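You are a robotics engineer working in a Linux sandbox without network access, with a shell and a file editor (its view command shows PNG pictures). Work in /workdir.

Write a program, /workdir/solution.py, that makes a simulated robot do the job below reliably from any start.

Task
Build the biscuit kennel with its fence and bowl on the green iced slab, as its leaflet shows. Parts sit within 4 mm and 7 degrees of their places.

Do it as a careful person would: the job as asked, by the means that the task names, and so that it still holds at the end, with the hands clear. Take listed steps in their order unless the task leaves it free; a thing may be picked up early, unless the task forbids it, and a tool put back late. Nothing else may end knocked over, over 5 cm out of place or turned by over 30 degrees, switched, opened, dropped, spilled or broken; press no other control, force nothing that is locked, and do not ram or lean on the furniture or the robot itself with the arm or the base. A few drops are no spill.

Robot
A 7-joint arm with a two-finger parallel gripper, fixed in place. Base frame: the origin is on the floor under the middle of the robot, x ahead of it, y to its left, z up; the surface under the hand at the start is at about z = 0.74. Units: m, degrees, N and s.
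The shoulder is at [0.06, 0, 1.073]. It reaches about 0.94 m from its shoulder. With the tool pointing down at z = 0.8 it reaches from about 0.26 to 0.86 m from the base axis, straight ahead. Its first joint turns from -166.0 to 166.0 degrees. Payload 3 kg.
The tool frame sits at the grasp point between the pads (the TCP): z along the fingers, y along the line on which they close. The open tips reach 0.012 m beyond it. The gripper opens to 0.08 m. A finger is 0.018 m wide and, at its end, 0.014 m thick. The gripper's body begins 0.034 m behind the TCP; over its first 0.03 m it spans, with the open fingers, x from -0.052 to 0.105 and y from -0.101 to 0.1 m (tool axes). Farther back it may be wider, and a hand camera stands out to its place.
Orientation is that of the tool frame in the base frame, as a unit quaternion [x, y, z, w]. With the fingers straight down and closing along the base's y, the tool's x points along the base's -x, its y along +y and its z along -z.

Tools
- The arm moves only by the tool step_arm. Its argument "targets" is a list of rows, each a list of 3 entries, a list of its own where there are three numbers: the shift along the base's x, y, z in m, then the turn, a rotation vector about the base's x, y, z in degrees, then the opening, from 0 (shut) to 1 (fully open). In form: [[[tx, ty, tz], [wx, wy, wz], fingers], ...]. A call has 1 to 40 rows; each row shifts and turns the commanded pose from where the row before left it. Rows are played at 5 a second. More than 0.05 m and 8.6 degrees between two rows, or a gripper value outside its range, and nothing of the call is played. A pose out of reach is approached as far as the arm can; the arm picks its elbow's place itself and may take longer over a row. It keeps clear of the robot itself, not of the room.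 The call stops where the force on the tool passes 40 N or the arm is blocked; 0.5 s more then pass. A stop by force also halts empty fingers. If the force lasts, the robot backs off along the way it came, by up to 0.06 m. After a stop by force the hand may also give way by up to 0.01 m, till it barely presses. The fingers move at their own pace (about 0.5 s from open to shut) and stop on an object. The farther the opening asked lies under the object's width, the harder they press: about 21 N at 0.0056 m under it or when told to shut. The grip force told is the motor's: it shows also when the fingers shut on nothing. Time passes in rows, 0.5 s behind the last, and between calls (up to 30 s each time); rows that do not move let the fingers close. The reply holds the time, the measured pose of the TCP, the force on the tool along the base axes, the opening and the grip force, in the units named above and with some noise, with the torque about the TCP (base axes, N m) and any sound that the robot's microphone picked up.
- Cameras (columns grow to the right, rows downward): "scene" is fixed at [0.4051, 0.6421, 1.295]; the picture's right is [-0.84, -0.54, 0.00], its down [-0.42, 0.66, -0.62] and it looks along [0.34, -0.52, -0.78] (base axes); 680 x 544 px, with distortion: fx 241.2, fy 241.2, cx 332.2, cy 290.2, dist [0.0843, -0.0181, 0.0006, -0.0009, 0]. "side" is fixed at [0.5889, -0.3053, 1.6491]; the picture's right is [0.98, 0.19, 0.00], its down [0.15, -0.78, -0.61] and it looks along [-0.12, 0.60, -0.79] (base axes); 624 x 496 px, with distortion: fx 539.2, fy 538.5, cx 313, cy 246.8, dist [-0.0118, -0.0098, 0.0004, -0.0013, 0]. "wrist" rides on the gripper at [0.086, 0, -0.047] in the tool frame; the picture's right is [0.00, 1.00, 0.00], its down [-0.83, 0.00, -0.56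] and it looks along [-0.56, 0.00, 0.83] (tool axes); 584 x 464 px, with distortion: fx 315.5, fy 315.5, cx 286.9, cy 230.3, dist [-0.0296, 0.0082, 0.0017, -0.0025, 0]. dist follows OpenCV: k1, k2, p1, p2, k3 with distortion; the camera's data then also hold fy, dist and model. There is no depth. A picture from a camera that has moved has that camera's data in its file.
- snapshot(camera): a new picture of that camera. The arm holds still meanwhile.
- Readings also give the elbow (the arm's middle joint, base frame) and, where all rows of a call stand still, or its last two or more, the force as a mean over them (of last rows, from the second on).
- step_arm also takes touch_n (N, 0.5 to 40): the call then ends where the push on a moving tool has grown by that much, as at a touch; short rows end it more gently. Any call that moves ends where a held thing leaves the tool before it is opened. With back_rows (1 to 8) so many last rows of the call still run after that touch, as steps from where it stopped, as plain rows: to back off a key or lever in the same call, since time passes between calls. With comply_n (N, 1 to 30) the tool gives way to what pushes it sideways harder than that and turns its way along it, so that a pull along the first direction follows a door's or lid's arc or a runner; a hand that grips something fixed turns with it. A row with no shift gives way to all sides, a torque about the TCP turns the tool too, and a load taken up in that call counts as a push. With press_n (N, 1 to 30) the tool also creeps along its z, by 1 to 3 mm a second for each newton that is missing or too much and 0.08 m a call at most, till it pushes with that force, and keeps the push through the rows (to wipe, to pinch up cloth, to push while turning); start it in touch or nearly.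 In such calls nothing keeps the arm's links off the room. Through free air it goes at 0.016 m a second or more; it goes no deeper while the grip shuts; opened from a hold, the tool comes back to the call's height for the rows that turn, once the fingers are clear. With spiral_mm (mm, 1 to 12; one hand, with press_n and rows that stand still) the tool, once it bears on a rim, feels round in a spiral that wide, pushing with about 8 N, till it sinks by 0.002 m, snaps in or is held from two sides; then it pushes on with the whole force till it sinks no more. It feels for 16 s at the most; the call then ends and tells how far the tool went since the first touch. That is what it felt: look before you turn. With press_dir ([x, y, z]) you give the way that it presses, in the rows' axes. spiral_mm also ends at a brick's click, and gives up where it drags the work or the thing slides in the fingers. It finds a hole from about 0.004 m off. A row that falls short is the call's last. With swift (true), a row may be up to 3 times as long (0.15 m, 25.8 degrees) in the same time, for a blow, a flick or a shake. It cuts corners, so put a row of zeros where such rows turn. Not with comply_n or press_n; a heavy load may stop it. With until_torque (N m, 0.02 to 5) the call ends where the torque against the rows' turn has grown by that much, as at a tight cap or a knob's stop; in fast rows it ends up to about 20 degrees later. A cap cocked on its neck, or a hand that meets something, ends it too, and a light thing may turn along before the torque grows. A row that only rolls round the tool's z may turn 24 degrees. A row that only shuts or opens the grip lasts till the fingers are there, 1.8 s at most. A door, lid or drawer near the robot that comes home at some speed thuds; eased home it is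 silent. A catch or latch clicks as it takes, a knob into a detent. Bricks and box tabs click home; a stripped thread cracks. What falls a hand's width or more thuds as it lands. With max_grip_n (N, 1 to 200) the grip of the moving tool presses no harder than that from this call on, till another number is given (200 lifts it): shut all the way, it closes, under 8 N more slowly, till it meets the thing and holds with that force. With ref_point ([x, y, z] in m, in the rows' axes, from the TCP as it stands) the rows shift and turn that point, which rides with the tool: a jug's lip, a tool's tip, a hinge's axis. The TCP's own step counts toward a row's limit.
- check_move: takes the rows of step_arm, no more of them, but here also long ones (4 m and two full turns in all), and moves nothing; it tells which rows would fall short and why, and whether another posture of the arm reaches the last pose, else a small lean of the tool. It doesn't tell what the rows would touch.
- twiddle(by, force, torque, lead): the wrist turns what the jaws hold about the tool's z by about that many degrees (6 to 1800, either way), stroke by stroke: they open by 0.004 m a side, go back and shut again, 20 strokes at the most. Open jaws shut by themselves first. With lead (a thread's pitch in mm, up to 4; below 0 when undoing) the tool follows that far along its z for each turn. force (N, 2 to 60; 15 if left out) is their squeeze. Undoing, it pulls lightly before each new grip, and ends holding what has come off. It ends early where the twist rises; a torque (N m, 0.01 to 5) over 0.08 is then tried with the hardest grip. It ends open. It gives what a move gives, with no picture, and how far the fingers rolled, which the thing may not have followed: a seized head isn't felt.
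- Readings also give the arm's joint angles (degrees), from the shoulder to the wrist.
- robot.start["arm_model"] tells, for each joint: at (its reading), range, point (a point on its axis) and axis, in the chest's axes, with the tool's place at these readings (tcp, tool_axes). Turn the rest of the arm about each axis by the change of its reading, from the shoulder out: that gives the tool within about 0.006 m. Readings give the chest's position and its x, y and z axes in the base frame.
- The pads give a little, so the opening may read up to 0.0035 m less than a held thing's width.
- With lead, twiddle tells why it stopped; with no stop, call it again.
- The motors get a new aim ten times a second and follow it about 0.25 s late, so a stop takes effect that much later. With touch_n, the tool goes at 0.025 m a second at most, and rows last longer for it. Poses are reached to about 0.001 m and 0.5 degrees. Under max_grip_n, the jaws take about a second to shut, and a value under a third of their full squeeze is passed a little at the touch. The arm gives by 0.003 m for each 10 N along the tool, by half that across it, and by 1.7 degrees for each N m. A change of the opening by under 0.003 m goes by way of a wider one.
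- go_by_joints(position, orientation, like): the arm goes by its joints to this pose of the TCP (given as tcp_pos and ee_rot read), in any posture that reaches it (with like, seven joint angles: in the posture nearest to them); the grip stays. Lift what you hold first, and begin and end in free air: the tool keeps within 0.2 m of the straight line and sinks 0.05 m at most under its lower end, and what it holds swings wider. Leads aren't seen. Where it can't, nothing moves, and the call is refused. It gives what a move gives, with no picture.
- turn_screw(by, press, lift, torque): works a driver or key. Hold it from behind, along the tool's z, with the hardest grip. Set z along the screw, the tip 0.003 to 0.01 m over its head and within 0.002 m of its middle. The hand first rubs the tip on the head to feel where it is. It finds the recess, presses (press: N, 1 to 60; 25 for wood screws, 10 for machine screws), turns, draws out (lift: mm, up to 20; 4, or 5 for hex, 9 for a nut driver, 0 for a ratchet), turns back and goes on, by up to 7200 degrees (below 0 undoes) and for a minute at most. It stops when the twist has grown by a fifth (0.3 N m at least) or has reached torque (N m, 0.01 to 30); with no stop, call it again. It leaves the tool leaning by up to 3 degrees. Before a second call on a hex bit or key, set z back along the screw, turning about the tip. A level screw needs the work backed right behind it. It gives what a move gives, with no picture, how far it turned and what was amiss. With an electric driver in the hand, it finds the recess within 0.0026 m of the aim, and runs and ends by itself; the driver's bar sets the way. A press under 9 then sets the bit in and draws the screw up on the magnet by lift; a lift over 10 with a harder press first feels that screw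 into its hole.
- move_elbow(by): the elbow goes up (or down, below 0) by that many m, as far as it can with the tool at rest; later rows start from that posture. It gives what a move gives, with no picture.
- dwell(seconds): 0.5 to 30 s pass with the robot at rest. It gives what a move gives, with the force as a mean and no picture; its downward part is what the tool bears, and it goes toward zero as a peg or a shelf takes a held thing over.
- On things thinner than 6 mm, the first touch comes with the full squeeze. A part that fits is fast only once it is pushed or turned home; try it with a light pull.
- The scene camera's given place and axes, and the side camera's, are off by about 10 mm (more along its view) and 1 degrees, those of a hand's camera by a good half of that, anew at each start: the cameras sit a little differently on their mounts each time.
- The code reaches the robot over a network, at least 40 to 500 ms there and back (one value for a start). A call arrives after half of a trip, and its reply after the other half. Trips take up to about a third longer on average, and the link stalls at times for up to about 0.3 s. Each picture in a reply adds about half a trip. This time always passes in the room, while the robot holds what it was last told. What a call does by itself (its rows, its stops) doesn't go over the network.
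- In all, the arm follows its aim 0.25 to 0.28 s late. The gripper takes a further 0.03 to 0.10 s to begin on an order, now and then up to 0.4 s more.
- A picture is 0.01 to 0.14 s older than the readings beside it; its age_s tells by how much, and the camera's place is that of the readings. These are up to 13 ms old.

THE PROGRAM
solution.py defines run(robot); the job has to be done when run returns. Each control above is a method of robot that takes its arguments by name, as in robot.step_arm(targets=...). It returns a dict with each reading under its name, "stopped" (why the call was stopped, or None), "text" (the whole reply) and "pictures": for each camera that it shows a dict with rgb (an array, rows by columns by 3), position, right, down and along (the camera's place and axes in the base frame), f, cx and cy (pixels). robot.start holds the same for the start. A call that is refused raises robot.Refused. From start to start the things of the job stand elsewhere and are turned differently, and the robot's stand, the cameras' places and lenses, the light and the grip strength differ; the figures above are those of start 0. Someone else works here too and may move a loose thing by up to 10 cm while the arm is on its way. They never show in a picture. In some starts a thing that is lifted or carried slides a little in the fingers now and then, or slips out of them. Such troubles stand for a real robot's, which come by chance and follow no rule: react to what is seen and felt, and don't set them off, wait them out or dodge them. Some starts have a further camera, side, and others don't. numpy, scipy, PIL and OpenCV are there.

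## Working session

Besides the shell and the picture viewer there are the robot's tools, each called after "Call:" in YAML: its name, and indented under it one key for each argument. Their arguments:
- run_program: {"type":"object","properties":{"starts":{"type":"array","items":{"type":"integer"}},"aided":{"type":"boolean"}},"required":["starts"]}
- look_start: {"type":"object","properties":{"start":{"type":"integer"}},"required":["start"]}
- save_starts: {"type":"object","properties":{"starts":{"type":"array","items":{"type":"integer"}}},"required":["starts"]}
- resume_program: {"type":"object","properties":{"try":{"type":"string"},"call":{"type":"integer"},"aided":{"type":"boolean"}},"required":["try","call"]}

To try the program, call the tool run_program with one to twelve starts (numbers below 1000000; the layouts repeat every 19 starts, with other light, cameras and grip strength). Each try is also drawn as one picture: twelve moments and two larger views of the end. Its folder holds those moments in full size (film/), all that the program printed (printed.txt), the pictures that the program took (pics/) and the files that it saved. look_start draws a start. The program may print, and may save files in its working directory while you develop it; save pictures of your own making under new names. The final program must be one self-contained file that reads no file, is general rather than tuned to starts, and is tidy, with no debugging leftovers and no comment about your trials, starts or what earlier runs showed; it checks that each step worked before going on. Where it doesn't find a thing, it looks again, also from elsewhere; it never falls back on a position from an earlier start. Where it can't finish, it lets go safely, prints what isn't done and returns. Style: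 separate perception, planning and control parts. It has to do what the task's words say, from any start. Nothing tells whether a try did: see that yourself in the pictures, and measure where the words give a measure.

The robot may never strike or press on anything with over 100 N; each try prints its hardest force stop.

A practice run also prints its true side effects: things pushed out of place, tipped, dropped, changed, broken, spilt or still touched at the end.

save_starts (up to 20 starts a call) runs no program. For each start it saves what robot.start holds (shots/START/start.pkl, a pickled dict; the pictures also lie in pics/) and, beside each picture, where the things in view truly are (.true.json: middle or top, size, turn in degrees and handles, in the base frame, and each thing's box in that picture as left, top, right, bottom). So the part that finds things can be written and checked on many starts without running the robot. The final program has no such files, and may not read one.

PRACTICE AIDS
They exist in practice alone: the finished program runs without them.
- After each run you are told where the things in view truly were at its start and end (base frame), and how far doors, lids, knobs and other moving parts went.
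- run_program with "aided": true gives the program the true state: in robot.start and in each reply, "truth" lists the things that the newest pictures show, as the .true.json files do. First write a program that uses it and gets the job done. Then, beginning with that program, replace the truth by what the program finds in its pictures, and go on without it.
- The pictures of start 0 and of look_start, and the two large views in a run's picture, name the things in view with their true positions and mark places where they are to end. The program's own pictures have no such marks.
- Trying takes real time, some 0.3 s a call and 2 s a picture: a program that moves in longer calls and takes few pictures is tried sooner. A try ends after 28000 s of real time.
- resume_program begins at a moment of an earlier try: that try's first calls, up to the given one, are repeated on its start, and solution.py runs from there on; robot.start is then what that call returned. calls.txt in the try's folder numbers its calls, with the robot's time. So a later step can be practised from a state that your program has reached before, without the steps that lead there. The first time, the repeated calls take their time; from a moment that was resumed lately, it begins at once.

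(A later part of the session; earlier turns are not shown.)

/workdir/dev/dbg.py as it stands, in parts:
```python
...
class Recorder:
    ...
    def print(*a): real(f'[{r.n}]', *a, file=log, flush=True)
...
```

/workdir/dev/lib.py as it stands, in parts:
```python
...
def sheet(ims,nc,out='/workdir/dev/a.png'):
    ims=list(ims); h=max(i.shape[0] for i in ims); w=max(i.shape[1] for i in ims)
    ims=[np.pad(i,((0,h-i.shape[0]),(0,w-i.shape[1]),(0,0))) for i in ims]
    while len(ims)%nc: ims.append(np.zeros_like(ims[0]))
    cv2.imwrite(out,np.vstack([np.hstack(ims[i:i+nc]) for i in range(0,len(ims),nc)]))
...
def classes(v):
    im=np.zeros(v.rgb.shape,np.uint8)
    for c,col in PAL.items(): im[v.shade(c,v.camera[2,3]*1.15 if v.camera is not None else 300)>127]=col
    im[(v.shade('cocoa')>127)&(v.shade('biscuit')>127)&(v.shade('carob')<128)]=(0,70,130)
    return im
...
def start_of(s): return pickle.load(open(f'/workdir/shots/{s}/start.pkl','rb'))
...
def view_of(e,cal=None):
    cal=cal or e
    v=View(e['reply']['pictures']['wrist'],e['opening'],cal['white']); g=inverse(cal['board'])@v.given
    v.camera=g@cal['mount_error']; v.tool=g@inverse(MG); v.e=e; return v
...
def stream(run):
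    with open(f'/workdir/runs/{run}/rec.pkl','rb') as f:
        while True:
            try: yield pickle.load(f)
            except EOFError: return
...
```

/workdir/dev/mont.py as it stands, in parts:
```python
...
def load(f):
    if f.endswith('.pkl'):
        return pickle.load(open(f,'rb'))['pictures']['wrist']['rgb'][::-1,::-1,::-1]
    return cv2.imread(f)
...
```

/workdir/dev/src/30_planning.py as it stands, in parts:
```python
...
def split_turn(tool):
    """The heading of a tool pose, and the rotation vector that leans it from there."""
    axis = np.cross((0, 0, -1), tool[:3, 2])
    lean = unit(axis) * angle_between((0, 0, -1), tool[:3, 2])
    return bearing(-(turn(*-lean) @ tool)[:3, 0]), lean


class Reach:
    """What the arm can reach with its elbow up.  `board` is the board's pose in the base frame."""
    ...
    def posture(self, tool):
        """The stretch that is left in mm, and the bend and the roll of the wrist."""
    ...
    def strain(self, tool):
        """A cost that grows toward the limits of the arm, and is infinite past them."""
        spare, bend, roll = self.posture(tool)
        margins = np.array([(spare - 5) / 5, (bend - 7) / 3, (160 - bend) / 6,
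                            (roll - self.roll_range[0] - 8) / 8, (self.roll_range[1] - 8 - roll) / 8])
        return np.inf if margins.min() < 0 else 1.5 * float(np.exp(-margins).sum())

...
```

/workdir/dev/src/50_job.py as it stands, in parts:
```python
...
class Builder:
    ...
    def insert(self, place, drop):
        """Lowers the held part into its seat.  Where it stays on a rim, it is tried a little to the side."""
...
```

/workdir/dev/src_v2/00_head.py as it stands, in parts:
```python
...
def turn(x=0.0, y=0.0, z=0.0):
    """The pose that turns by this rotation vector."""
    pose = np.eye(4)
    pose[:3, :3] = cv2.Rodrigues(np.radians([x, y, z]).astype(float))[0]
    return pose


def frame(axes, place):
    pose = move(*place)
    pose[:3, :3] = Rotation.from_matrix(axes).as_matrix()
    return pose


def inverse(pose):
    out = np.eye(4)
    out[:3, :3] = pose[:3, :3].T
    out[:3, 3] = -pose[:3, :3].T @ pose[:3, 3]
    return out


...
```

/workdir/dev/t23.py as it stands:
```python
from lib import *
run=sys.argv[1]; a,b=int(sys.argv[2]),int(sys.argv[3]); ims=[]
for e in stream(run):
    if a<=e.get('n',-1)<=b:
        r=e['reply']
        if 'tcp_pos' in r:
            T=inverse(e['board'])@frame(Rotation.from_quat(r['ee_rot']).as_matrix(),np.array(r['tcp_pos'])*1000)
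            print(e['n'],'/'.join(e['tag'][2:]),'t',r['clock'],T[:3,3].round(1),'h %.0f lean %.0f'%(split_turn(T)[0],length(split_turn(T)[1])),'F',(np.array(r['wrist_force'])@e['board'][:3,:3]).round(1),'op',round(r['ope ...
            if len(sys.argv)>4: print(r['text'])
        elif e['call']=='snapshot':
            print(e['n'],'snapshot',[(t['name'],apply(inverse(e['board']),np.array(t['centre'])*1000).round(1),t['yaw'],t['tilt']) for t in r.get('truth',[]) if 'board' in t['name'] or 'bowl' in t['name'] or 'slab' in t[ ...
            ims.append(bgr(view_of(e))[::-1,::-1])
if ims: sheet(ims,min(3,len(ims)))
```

```bash
cd /workdir/dev; D=2 python t45.py cases/015_start85_0187.pkl | cut -c1-170;  D=2 python t45.py cases/015_start82_0173.pkl | cut -c1-170 | tail -22
```

```text
    1.0 side wall     at [-88.5  61.1  19.9] yaw 89.4 z [-0. -0.  1.] q 0.33 True
      known 0.33 0.74 354
    1.0 side wall     at [-9.8 60.3 17.6] yaw 90.1 z [ 0. -0.  1.] q 0.73 True
      known 0.74 0.75 358
    1.0 doorway gable at [-49.9  20.5  17.7] yaw -180.0 z [-0. -0.  1.] q 0.64 True
      known 0.65 0.9 362
    1.0 closed gable  at [-50.  100.3  17.9] yaw 179.9 z [-0.  0.  1.] q 0.44 True
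      known 0.49 0.73 367
    1.0 rail          at [ 270.3 -135.4   11.1] yaw -0.2 z [ 0. -0.  1.] q 1.06 True
      known 0.94 0.99 120
    1.0 post          at [-195.6  -64.5   -0.6] yaw 0.0 z [-0. -0.  1.] q 1.14 True
      known 0.73 0.91 199
    0.35 side wall     at [-381.1 -194.4   -2.2] yaw 30.7 z [ 0. -0.  1.] q 0.15 False
    0.3 side wall     at [-351.6 -176.5   -2.2] yaw 30.9 z [ 0. -0.  1.] q 0.13 False
    0.28 side wall     at [-409.  -211.1   -9.2] yaw 30.7 z [-0.  0.  1.] q 0.21 True
    0.26 side wall     at [-321.4 -158.5    6.9] yaw 30.7 z [-0.  0.  1.] q 0.09 False
    0.23 side wall     at [-92.8  85.1  16.9] yaw 175.5 z [-0. -0.  1.] q 0.01 True
    0.19 side wall     at [-89.3  49.5  24.5] yaw 122.6 z [-0.  0.  1.] q 0.13 True
    0.15 roof          at [-60.6  82.2  19.1] yaw -2.3 z [0.02 0.07 1.  ] q 0.10 True
    0.15 roof          at [443.5 167.8  -2.4] yaw 153.1 z [0.02 0.04 1.  ] q 0.05 False
    0.13 roof          at [-83.4  58.9  17.1] yaw 103.1 z [0. 0. 1.] q 0.03 True
    0.42 roof          at [ 99.7  59.6 122.2] yaw -76.2 z [-0.32  0.01 -0.95] q 0.12 False
    0.41 roof          at [ 88.9  69.3 124.4] yaw -112.1 z [-0.35 -0.   -0.94] q 0.12 False
    0.41 roof          at [ 97.7  60.  121.2] yaw -94.4 z [-0.35 -0.   -0.94] q 0.12 False
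    0.41 roof          at [ 60.   58.8 136.6] yaw 171.6 z [0.13 0.03 0.99] q 0.12 False
    0.4 roof          at [ 90.9  57.5 136.2] yaw -59.5 z [ 0.1  -0.16  0.98] q 0.18 False
    0.39 side wall     at [-332.1 -164.8  144.4] yaw -168.0 z [ 0.2  -0.95 -0.22] q 0.29 False
    0.39 roof          at [108.6  69.6 117.3] yaw -118.3 z [-0.35 -0.   -0.94] q 0.14 False
    0.39 roof          at [104.2  81.8 118.9] yaw -103.4 z [-0.35 -0.   -0.94] q 0.11 False
    0.37 side wall     at [-376.5 -192.1    8.6] yaw -149.0 z [-0.23 -0.12  0.96] q 0.18 False
    0.36 side wall     at [-343.8 -174.6   83.3] yaw -147.1 z [-0.01  0.03 -1.  ] q 0.16 False
    0.34 side wall     at [-106.9   99.4   71.9] yaw 78.7 z [ 0.72 -0.27  0.64] q 0.16 True
    0.34 side wall     at [-82.9  66.2  94.7] yaw -121.3 z [-0.48  0.66 -0.58] q 0.14 True
    0.34 side wall     at [-393.1 -200.6   63.4] yaw 31.1 z [ 0.24  0.12 -0.96] q 0.17 False
    0.33 side wall     at [-100.    84.4   95.1] yaw 129.2 z [0.62 0.74 0.27] q 0.06 True
    0.3 roof          at [352.8 159.4  29.8] yaw -8.5 z [-0.44  0.02 -0.9 ] q 0.15 False
    0.26 roof          at [392.7 171.3  15.6] yaw -8.2 z [-0.46  0.02 -0.89] q 0.22 True
    0.26 roof          at [ 314.2 -202.2   13.7] yaw -96.0 z [ 0.07  0.41 -0.91] q 0.03 True
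    0.18 side wall     at [-50.4  99.6  20.6] yaw -0.9 z [-0.02 -1.    0.05] q 0.09 True
    0.17 side wall     at [125.3 -17.5   3.6] yaw 12.3 z [ 0.21 -0.98  0.  ] q 0.00 False
    0.17 side wall     at [-120.6   50.7   29.5] yaw 121.9 z [ 0.84  0.53 -0.08] q 0.07 True
015_start85_0187 13 14s  roof[-86  63 108]t35: MISS
    0.13 roof          at [ 469.7 -197.8   -3.6] yaw 68.3 z [-0.03  0.03  1.  ] q 0.05 False
    0.42 roof          at [ 75.2  71.  138. ] yaw 173.1 z [-0.1   0.06  0.99] q 0.14 False
    0.41 side wall     at [-411.8 -212.4   75.8] yaw 29.0 z [ 0.77  0.42 -0.48] q 0.22 False
    0.41 side wall     at [-385.4 -196.   102.8] yaw 29.6 z [ 0.67  0.37 -0.65] q 0.21 False
    0.41 roof          at [115.5  89.9 135.4] yaw -5.9 z [-0.17 -0.02  0.98] q 0.03 False
    0.41 side wall     at [-319.  -156.5   64.2] yaw 30.5 z [-0.73 -0.51  0.45] q 0.23 False
    0.4 side wall     at [-365.9 -189.    82.2] yaw -147.3 z [-0.11 -0.09  0.99] q 0.15 False
    0.4 side wall     at [-341.9 -170.5   80.6] yaw 31.7 z [ 0.1   0.05 -0.99] q 0.18 False
    0.39 roof          at [140.7  73.2 104.6] yaw -79.9 z [-0.35  0.   -0.94] q 0.17 False
    0.39 side wall     at [-384.4 -202.   125.1] yaw 32.7 z [ 0.12  0.1  -0.99] q 0.33 False
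    0.38 roof          at [ 71.4  62.4 130.6] yaw 157.9 z [-0.34  0.01 -0.94] q 0.13 False
    0.38 roof          at [123.   87.  142.4] yaw -43.7 z [-0.01 -0.06  1.  ] q 0.05 False
    0.38 roof          at [144.1  82.9 139. ] yaw -26.7 z [ 0.03 -0.07  1.  ] q 0.06 False
    0.38 side wall     at [-269.  -126.2   77.3] yaw -147.3 z [-0.1  -0.09  0.99] q 0.26 False
    0.37 roof          at [208.8  61.1 130.1] yaw -89.0 z [ 0.15 -0.01  0.99] q 0.15 False
    0.28 roof          at [ 288.1 -195.4   13.4] yaw -89.2 z [ 0.    0.39 -0.92] q 0.11 True
    0.27 roof          at [424.7  64.8  20.4] yaw 69.2 z [-0.16 -0.43 -0.89] q 0.02 False
    0.25 roof          at [ 323.8 -191.3   13.9] yaw -85.2 z [ 0.02  0.46 -0.89] q 0.08 True
    0.19 side wall     at [-65.4 102.9  26.4] yaw -11.1 z [-0.19 -0.98 -0.  ] q 0.04 True
    0.19 side wall     at [129.2 -35.2   3.8] yaw -5.9 z [-0.1  -0.99  0.  ] q 0.00 True
    0.15 side wall     at [-15.8  74.2  19.5] yaw -53.1 z [-0.8  -0.6   0.07] q 0.03 True
015_start82_0173 13 13s  roof[-86  60 107]t35: MISS
```

```bash
cd /workdir/dev; cat > t46.py <<'EOF'
from lib import *
ims=[]
for f in sys.argv[1:]:
    c=pickle.load(open(f,'rb')); vs=[view_of(e,c[0]) for e in c]
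    ims+=[classes(v)[::-1,::-1] for v in vs[:4]]
sheet([cv2.resize(i,None,fx=.75,fy=.75,interpolation=cv2.INTER_AREA) for i in ims],4)
EOF
python t46.py cases/015_start85_0187.pkl cases/015_start82_0173.pkl cases/015_start87_0110.pkl
```

```text
(no output)
```

View /workdir/dev/a.png

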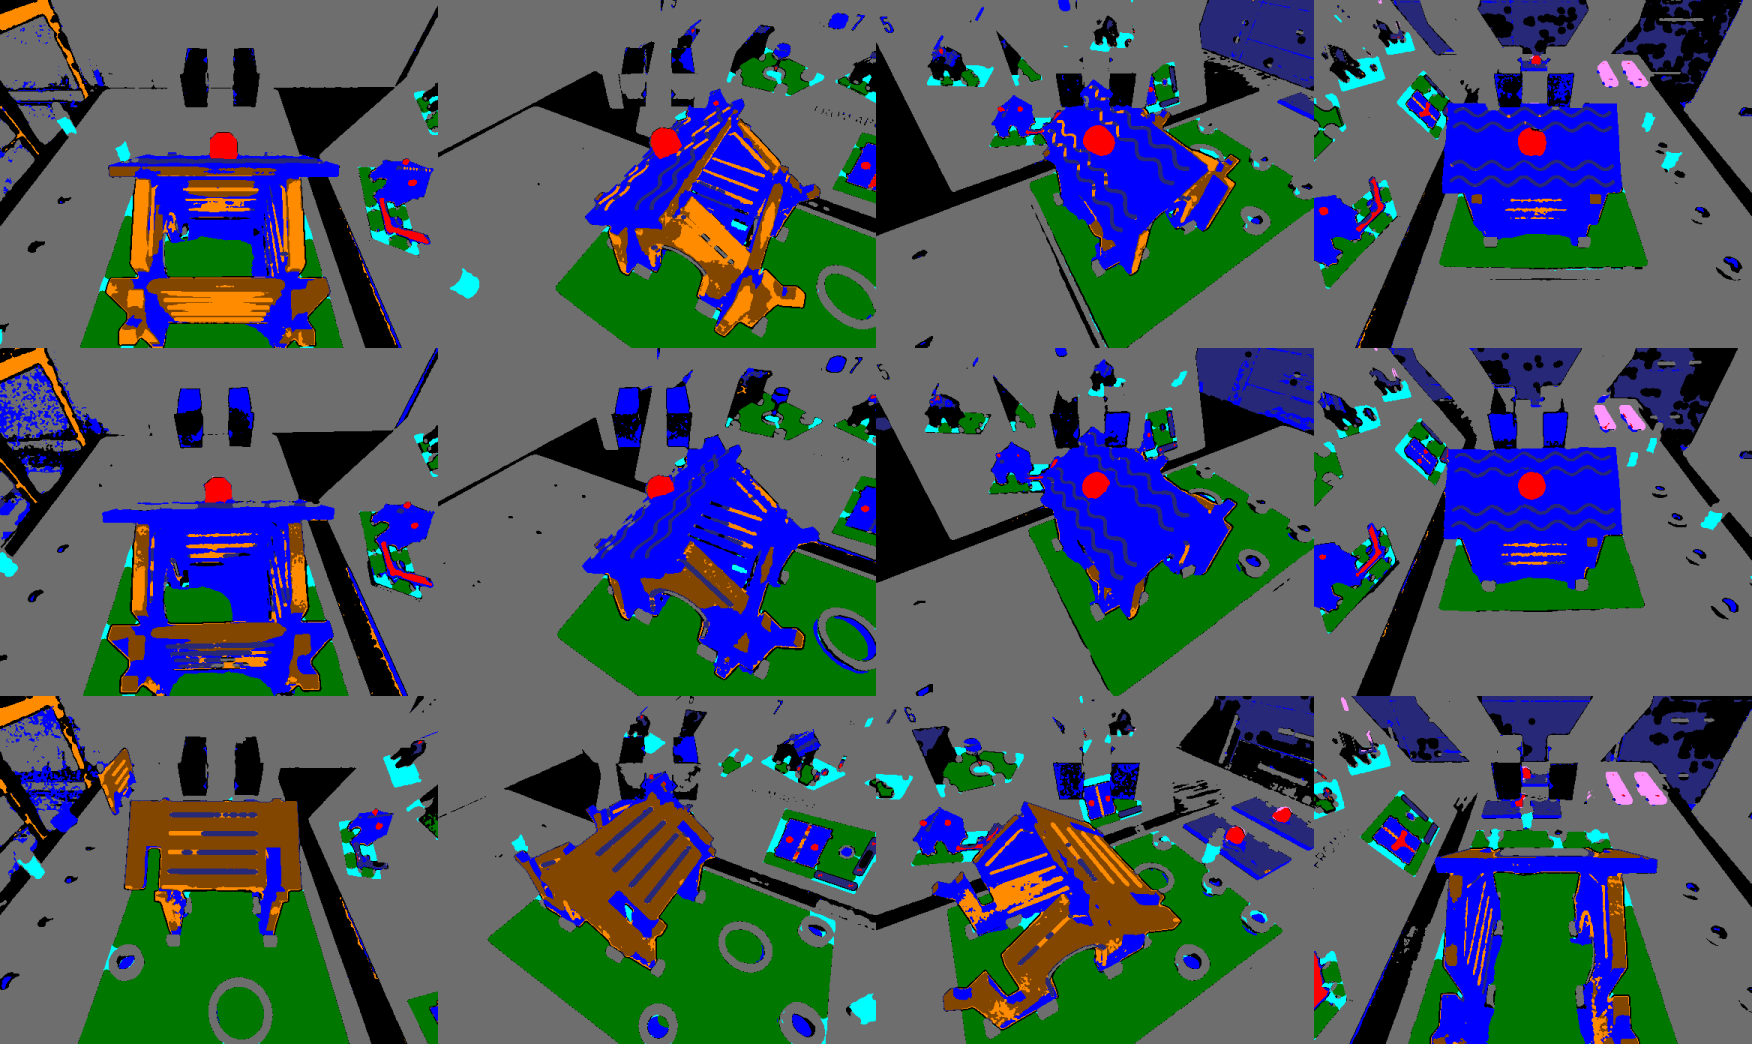

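```bash
cd /workdir/dev; grep -l "left the tool" ../runs/*/log.txt; python - <<'EOF'
import sys; sys.argv=['x']
from lib import *
import subprocess
for f in subprocess.getoutput('grep -l "left the tool" ../runs/*/log.txt').split():
    run=f.split('/')[2]; prev=None
    for e in stream(run):
        r=e['reply']
        if 'tcp_pos' not in r or 'board' not in e: continue
        T=inverse(e['board'])@frame(Rotation.from_quat(r['ee_rot']).as_matrix(),np.array(r['tcp_pos'])*1000)
        if 'left the tool' in (r.get('stopped') or ''):
            print(run,e['n'],e['tag'][-5:],e['held'] and e['held'][0],'from',prev[:3,3].round(),'at',T[:3,3].round(),r['stopped'][:18],'of',len(e['args']['targets']),'op',r['opening'],r['grip_force'])
        prev=T
EOF
python t23.py 015_start87 186 200 | cut -c1-200 | grep -v snapshot; python - <<'EOF'
import sys; sys.argv=['x']
sys.path.insert(0,'/workdir/dev')
from lib import *
for e in stream('015_start87'):
    if e.get('n') in (193,194,195,196,197,200) and 'joint angles' in e['reply']: print(e['n'],e['reply']['joint angles'],e['reply']['elbow'],[l for l in e['reply']['text'].split('\n') if 'reach' in l or 'short' in l or 'limit' in l])
print(start_of(11)['arm_model']['range'])
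EOF
```

```text
../runs/010_start43/log.txt
../runs/013_start63/log.txt
../runs/015_start81/log.txt
010_start43 282 ['build', 'fill', 'travel', 'play'] post from [ 190. -152.   55.] at [120.  13. 115.] stopped in row 20: of 26 op 0.0 30.9
010_start43 370 ['build', 'fill', 'travel', 'play'] rail from [ 269. -135.   38.] at [185. -83. 109.] stopped in row 25: of 40 op 0.0 31.1
013_start63 210 ['work_on', 'move_part', 'carry', 'travel', 'play'] bowl from [385. -96.  44.] at [137.  35.  92.] stopped in row 25: of 36 op 0.0001 21.2
013_start63 431 ['move_part', 'insert', 'settle', 'creep', 'play'] post from [111.  36.  93.] at [112.  34.  81.] stopped in row 3:  of 4 op 0.0 19.7
015_start81 123 ['move_part', 'carry', 'travel', 'play', 'send'] side wall from [-270. -110.   72.] at [-197.  -42.  138.] stopped in row 16: of 25 op 0.0 22.8
186 move_part/carry/travel/play/send t 458.5 [166.  -99.9 148.9] h 180 lean 68 F [ 1.2 -0.5  0.1] op 57.3 42.8 2 None
188 move_part/set_down/settle/creep/play/send t 465.0 [ 165.2 -100.6   68.3] h 180 lean 68 F [-0.8  0.4 -0.4] op 57.3 43.2 27 None
189 move_part/set_down/rise/creep/play/send t 468.1 [ 166.3 -100.4   54.1] h 180 lean 68 F [0.7 0.1 0.2] op 57.3 43.2 14 stopped in row 12: the force on the tool changed by as much as was asked; the c
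190 move_part/let_go/set_fingers/play/send t 469.4 [ 166.3 -100.9   54. ] h 180 lean 68 F [ 0.   0.8 -0. ] op 70.6 0.1 2 None
191 move_part/let_go/back_off/creep/play/send t 471.3 [ 137.6 -101.    65.5] h 180 lean 68 F [-0.2  0.8 -0. ] op 70.6 0.0 6 None
192 move_part/examine/play/send t 472.8 [ 123.  -101.2   71.3] h 180 lean 68 F [-0.4 -0.3 -0.8] op 70.6 0.0 3 None
194 move_part/examine/play/send t 475.3 [  72.5 -151.3   90.6] h 180 lean 68 F [-0.4 -0.1  0.5] op 70.6 0.1 7 None
196 approach/travel/play/send t 487.9 [ 164.2 -191.2   84.5] h 22 lean 52 F [ 0.4  0.6 -0.4] op 21.4 0.1 40 None
197 approach/travel/play/send t 488.8 [ 166.7 -190.2   85.7] h 19 lean 51 F [-0.4  0.6 -0.3] op 21.4 0.1 34 None
198 free_hand/back_off/creep/play/send t 490.7 [ 155.5 -210.6  104.8] h 19 lean 51 F [-0.4  0.1  0.1] op 21.4 0.0 6 None
199 search/look_around/rise/creep/play/send t 492.4 [ 155.  -210.9  170. ] h 19 lean 51 F [1.4 0.6 0.7] op 21.4 0.0 5 None
200 search/look_around/look_at/travel/play/send t 495.0 [ 133.6 -199.8  170.6] h 8 lean 24 F [0.1 0.1 0.1] op 21.4 0.2 15 None
194 [75.5, 27.7, -19.4, 132.9, -66.2, 66.6, -23.7] [0.1409, 0.2029, 1.3152] []
196 [-80.6, 88.4, 66.6, 158.9, -163.8, 66.7, 118.7] [0.187, -0.2977, 1.0499] []
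197 [-82.4, 91.1, 66.1, 158.6, -163.7, 65.8, 118.8] [0.177, -0.3029, 1.0343] ['out of reach, approached as far as the arm can: row 1 (row 1: joint 5, 7 at its end (1 is at the shoulder); short by 0.002 m and 4.0 degrees)']
200 [-71.0, 98.7, 95.4, 157.0, -113.0, 96.9, 118.8] [0.241, -0.2674, 1.0329] ['out of reach, approached as far as the arm can: row 9 (row 9: joint 2, 7 at its end (1 is at the shoulder); short by 0.005 m and 4.0 degrees)']
[[-164.0, 164.0], [-99.0, 99.0], [-164.0, 164.0], [6.0, 174.0], [-164.0, 164.0], [-33.0, 179.0], [-209.0, 119.0]]
```

```bash
cd /workdir/dev; cat > t47.py <<'EOF'
from lib import *
prev=None
for e in stream('015_start87'):
    r=e['reply']
    if e['call']=='start': reach=Reach(r)
    if e.get('n')==196:
        reach.board=e['board']; T=frame(Rotation.from_quat(prev['ee_rot']).as_matrix(),np.array(prev['tcp_pos'])*1000); print(reach.shoulder)
        for a,b,_ in e['args']['targets']:
            T=frame(turn(*b)[:3,:3]@T[:3,:3],T[:3,3]+np.array(a)*1000); P=inverse(e['board'])@T
            print(P[:3,3].round(),P[:3,2].round(2),'h %.0f'%split_turn(P)[0],np.round(reach.posture(P)),round(reach.strain(P),1))
        break
    if 'tcp_pos' in r: prev=r
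EOF
python t47.py; grep -n "" ../runs/015_start87/log.txt | sed -n '30,50p' | cut -c1-260
```

```text
[  -5.55 -606.97  324.03]
[  73. -151.   91.] [ 0.93  0.   -0.37] h 180 [312.  60. -67.] 0.0
[  73. -151.   91.] [ 0.93  0.01 -0.37] h 180 [312.  60. -67.] 0.0
[  73. -151.   91.] [ 0.93  0.01 -0.37] h 179 [313.  60. -67.] 0.0
[  73. -152.   91.] [ 0.93  0.01 -0.37] h 178 [314.  59. -66.] 0.0
[  74. -152.   91.] [ 0.93  0.01 -0.38] h 177 [316.  58. -64.] 0.0
[  75. -152.   90.] [ 0.92  0.02 -0.38] h 176 [318.  57. -63.] 0.0
[  76. -153.   90.] [ 0.92  0.03 -0.39] h 174 [320.  56. -61.] 0.0
[  77. -153.   90.] [ 0.92  0.03 -0.4 ] h 172 [323.  55. -59.] 0.0
[  78. -154.   90.] [ 0.91  0.04 -0.41] h 170 [326.  54. -57.] 0.0
[  80. -154.   90.] [ 0.91  0.05 -0.41] h 168 [330.  52. -54.] 0.0
[  81. -155.   90.] [ 0.9   0.06 -0.43] h 165 [334.  50. -51.] 0.0
[  83. -156.   90.] [ 0.9   0.07 -0.44] h 162 [338.  49. -48.] 0.0
[  85. -157.   90.] [ 0.89  0.09 -0.45] h 159 [342.  47. -44.] 0.0
[  87. -157.   90.] [ 0.88  0.1  -0.46] h 155 [347.  44. -41.] 0.0
[  89. -158.   89.] [ 0.88  0.11 -0.47] h 152 [352.  42. -37.] 0.0
[  91. -159.   89.] [ 0.87  0.13 -0.48] h 148 [357.  40. -33.] 0.0
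[  93. -160.   89.] [ 0.86  0.15 -0.5 ] h 144 [362.  37. -29.] 0.0
[  96. -161.   89.] [ 0.85  0.16 -0.51] h 140 [368.  34. -24.] 0.0
[  98. -162.   89.] [ 0.83  0.18 -0.52] h 136 [373.  31. -20.] 0.0
[ 101. -164.   89.] [ 0.82  0.2  -0.53] h 131 [379.  28. -15.] 0.0
[ 104. -165.   88.] [ 0.81  0.22 -0.55] h 126 [384.  25. -10.] 0.0
[ 107. -166.   88.] [ 0.79  0.24 -0.56] h 122 [390.  22.  -5.] 0.0
[ 109. -167.   88.] [ 0.78  0.26 -0.57] h 117 [395.  19.  -0.] 0.0
[ 112. -168.   88.] [ 0.76  0.28 -0.58] h 112 [400.  15.   5.] 0.1
[ 115. -170.   88.] [ 0.75  0.3  -0.59] h 106 [405.  12.  10.] 0.3
[ 118. -171.   87.] [ 0.73  0.33 -0.6 ] h 101 [410.   8.  16.] 1.2
[ 122. -172.   87.] [ 0.71  0.35 -0.61] h 96 [415.   4.  21.] inf
[ 125. -174.   87.] [ 0.69  0.37 -0.61] h 90 [419.   0.  26.] inf
[ 128. -175.   87.] [ 0.68  0.4  -0.62] h 85 [423.  -4.  32.] inf
[ 131. -176.   86.] [ 0.65  0.42 -0.63] h 79 [426.  -8.  37.] inf
[ 134. -178.   86.] [ 0.63  0.45 -0.63] h 74 [429. -12.  42.] inf
[ 138. -179.   86.] [ 0.61  0.47 -0.63] h 68 [431. -16.  48.] inf
[ 141. -181.   86.] [ 0.59  0.5  -0.64] h 62 [433. -21.  53.] inf
[ 144. -182.   86.] [ 0.57  0.52 -0.64] h 56 [434. -25.  58.] inf
[ 148. -184.   85.] [ 0.55  0.54 -0.64] h 51 [434. -29.  63.] inf
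[ 151. -185.   85.] [ 0.52  0.57 -0.64] h 45 [434. -34.  67.] inf
[ 155. -186.   85.] [ 0.5   0.59 -0.63] h 39 [434. -39.  72.] inf
[ 158. -188.   85.] [ 0.48  0.61 -0.63] h 33 [433. -44.  76.] inf
[ 161. -189.   84.] [ 0.45  0.64 -0.62] h 28 [431. -49.  78.] inf
[ 165. -191.   84.] [ 0.43  0.66 -0.62] h 22 [429. -53.  81.] inf
30:[183]      gripped 57.3 [ 0.4 -0.8  0.2] [ 0.7 -0.2  1.  -0.3 -0.1 -0.1]
31:[187]      held [-0.4 -1.1 -0.2  0.1 -0.2 -0.1] 0.85
32:[193]      examine side wall [180.8 -70.   57.8] yaw 43.7 tilt 90.0 q 1.26 [1.3 0. ]
33:[195]      examine side wall [181.  -70.   57.7] yaw 61.1 tilt 90.0 q 1.24 [1.4 0.1]
34:[195] right wall: side wall to seat cost 9.8 from [ 180.9 -101.    57.7] w 8 h -90 lean 74 post [352.  66.  53.] h 90 lean 16 post [170.  18.   0.]
35:[197] Setback: the arm fell short.
36:[200] Setback: the arm fell short.
37:[202] Setback: the arm fell short.
38:[204] Setback: the arm fell short.
39:[205] Setback: the arm fell short.
40:[207] Setback: the arm fell short.
41:[208] Setback: the arm fell short.
42:[209] Setback: the arm fell short.
43:[210] Not done: right wall, left wall, left roof, right roof, ridge stick, bowl, post 1, post 2, post 3, post 4, side rail, front rail.
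44:[210] END ['right wall'] clock 510.2 calls 210 cpu 137
```

```bash
cd /workdir; ls; wc -l dev/src/*; cat dev/build.sh; cat dev/dbg.py; cat dev/ed.py
```

```text
dev
pics
runs
shots
solution.py
start0
  140 dev/src/00_head.py
  219 dev/src/10_kit.py
  606 dev/src/20_perception.py
  420 dev/src/30_planning.py
   99 dev/src/40_control.py
  369 dev/src/50_job.py
 1853 total
#!/bin/bash
cd /workdir; cat dev/src/[0-9]*.py "$@" > solution.py; python -c "import ast;ast.parse(open('/workdir/solution.py').read())"; wc -l solution.py


# ---------------------------------------------------------------------------------------------------- dev only
import pickle, sys, time, traceback
np.set_printoptions(suppress=True, precision=1, linewidth=200)
LIMIT, DROPS = 2600, {'closed gable': .3, 'doorway gable': .3, 'side wall': .25, 'roof': .3, 'ridge stick': .4, 'bowl': .3, 'post': .2, 'rail': .25}
class Recorder:
    def __init__(s, robot):
        s.r, s.start, s.Refused, s.n, s.b = robot, robot.start, robot.Refused, 0, None
        s.f = open('rec.pkl', 'wb'); s.clock = 0; s.stops = ''; s.fate = {}
        s.rng = np.random.default_rng(int(robot.start['pictures']['wrist']['rgb'].sum()))
        pickle.dump(dict(call='start', reply=robot.start), s.f)
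    def inject(s, k, tag):
        sc = s.b.scout
        if not (sc.held and 'carry' in tag and 'travel' in tag and 'free_hand' not in tag): return None
        seat = s.b.empty_seats()[0]
        if seat.name in s.fate: return None
        s.fate[seat.name] = s.rng.random() < DROPS.get(seat.kind.name, 0)
        if not s.fate[seat.name]: return None
        rows = k['targets']; i = int(s.rng.integers(0, max(len(rows) - 3, 1))); op = (s.b.hold.width + 10) / 80
        r = s.r.step_arm(targets=(rows[:i] + [[a, b, op] for a, b, _ in rows[i:i + 3]])[:40])
        r = s.r.step_arm(targets=[[[0, 0, 0], [0, 0, 0], 0]] * 2)
        r['stopped'] = f'INJECTED drop at row {i}/{len(rows)}'
        return r
    def __getattr__(s, name):
        def call(**k):
            if s.clock > LIMIT: raise SystemError('dev time limit')
            tag = [f.name for f in traceback.extract_stack()[:-1]]; tag = tag[len(tag) - tag[::-1].index('run'):] if 'run' in tag else tag
            r = (name == 'step_arm' and s.inject(k, tag)) or getattr(s.r, name)(**k); s.n += 1
            e = dict(call=name, args=k, reply=r, tag=tag, n=s.n)
            if s.b:
                sc = s.b.scout
                e.update(board=s.b.reach.board, mount_error=sc.eye.mount_error, white=sc.eye.white, opening=s.b.arm.opening, told=s.b.arm.told,
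                         things=[(t.kind.name, t.pose, any(q.takes(t) for q in s.b.seats)) for t in sc.things], held=sc.held and (sc.held.kind.name, sc.held.pose))
            pickle.dump(e, s.f); s.f.flush()
            if 'clock' in r:
                s.clock = r['clock']
                st = [l for l in r['text'].split('\n') if l.startswith('stops so far')]
                if st and st[0] != s.stops: s.stops = st[0]; print(f'  !! call {s.n} t={s.clock:.0f} {tag} {st[0]} | {r["stopped"]}')
            return r
        return call
def show(t):
    return f"{t.kind.name} {t.pose[:3,3]} yaw {bearing(t.pose[:3,0]):.1f} tilt {angle_between(t.pose[:3,2],(0,0,1)):.1f} q {t.quality:.2f}"
real_run, RealBuilder = run, Builder
def run(robot):
    global DEBUG, print, Builder
    r = Recorder(robot); t0 = time.process_time(); DEBUG = True; log = open('log.txt', 'w'); real = print
    def print(*a): real(f'[{r.n}]', *a, file=log, flush=True)
    def Builder(robot): r.b = RealBuilder(robot); return r.b
    try: real_run(r)
    except Exception: traceback.print_exc(file=log)
    print('END', [s.name for s in r.b.empty_seats()][:1], 'clock', r.clock, 'calls', r.n, 'cpu', round(time.process_time() - t0)); print = real
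def sub(f,a,b,n=1):
    f='/workdir/dev/src/'+f; s=open(f).read(); assert s.count(a)>=1,(f,a); open(f,'w').write(s.replace(a,b) if n==0 else s.replace(a,b,n))
def between(f,a,b,new):
    f='/workdir/dev/src/'+f; s=open(f).read(); i=s.index(a); j=s.index(b,i) if b else len(s); open(f,'w').write(s[:i]+new+s[j:])
H,K,P,L,C,J='00_head.py','10_kit.py','20_perception.py','30_planning.py','40_control.py','50_job.py'
```

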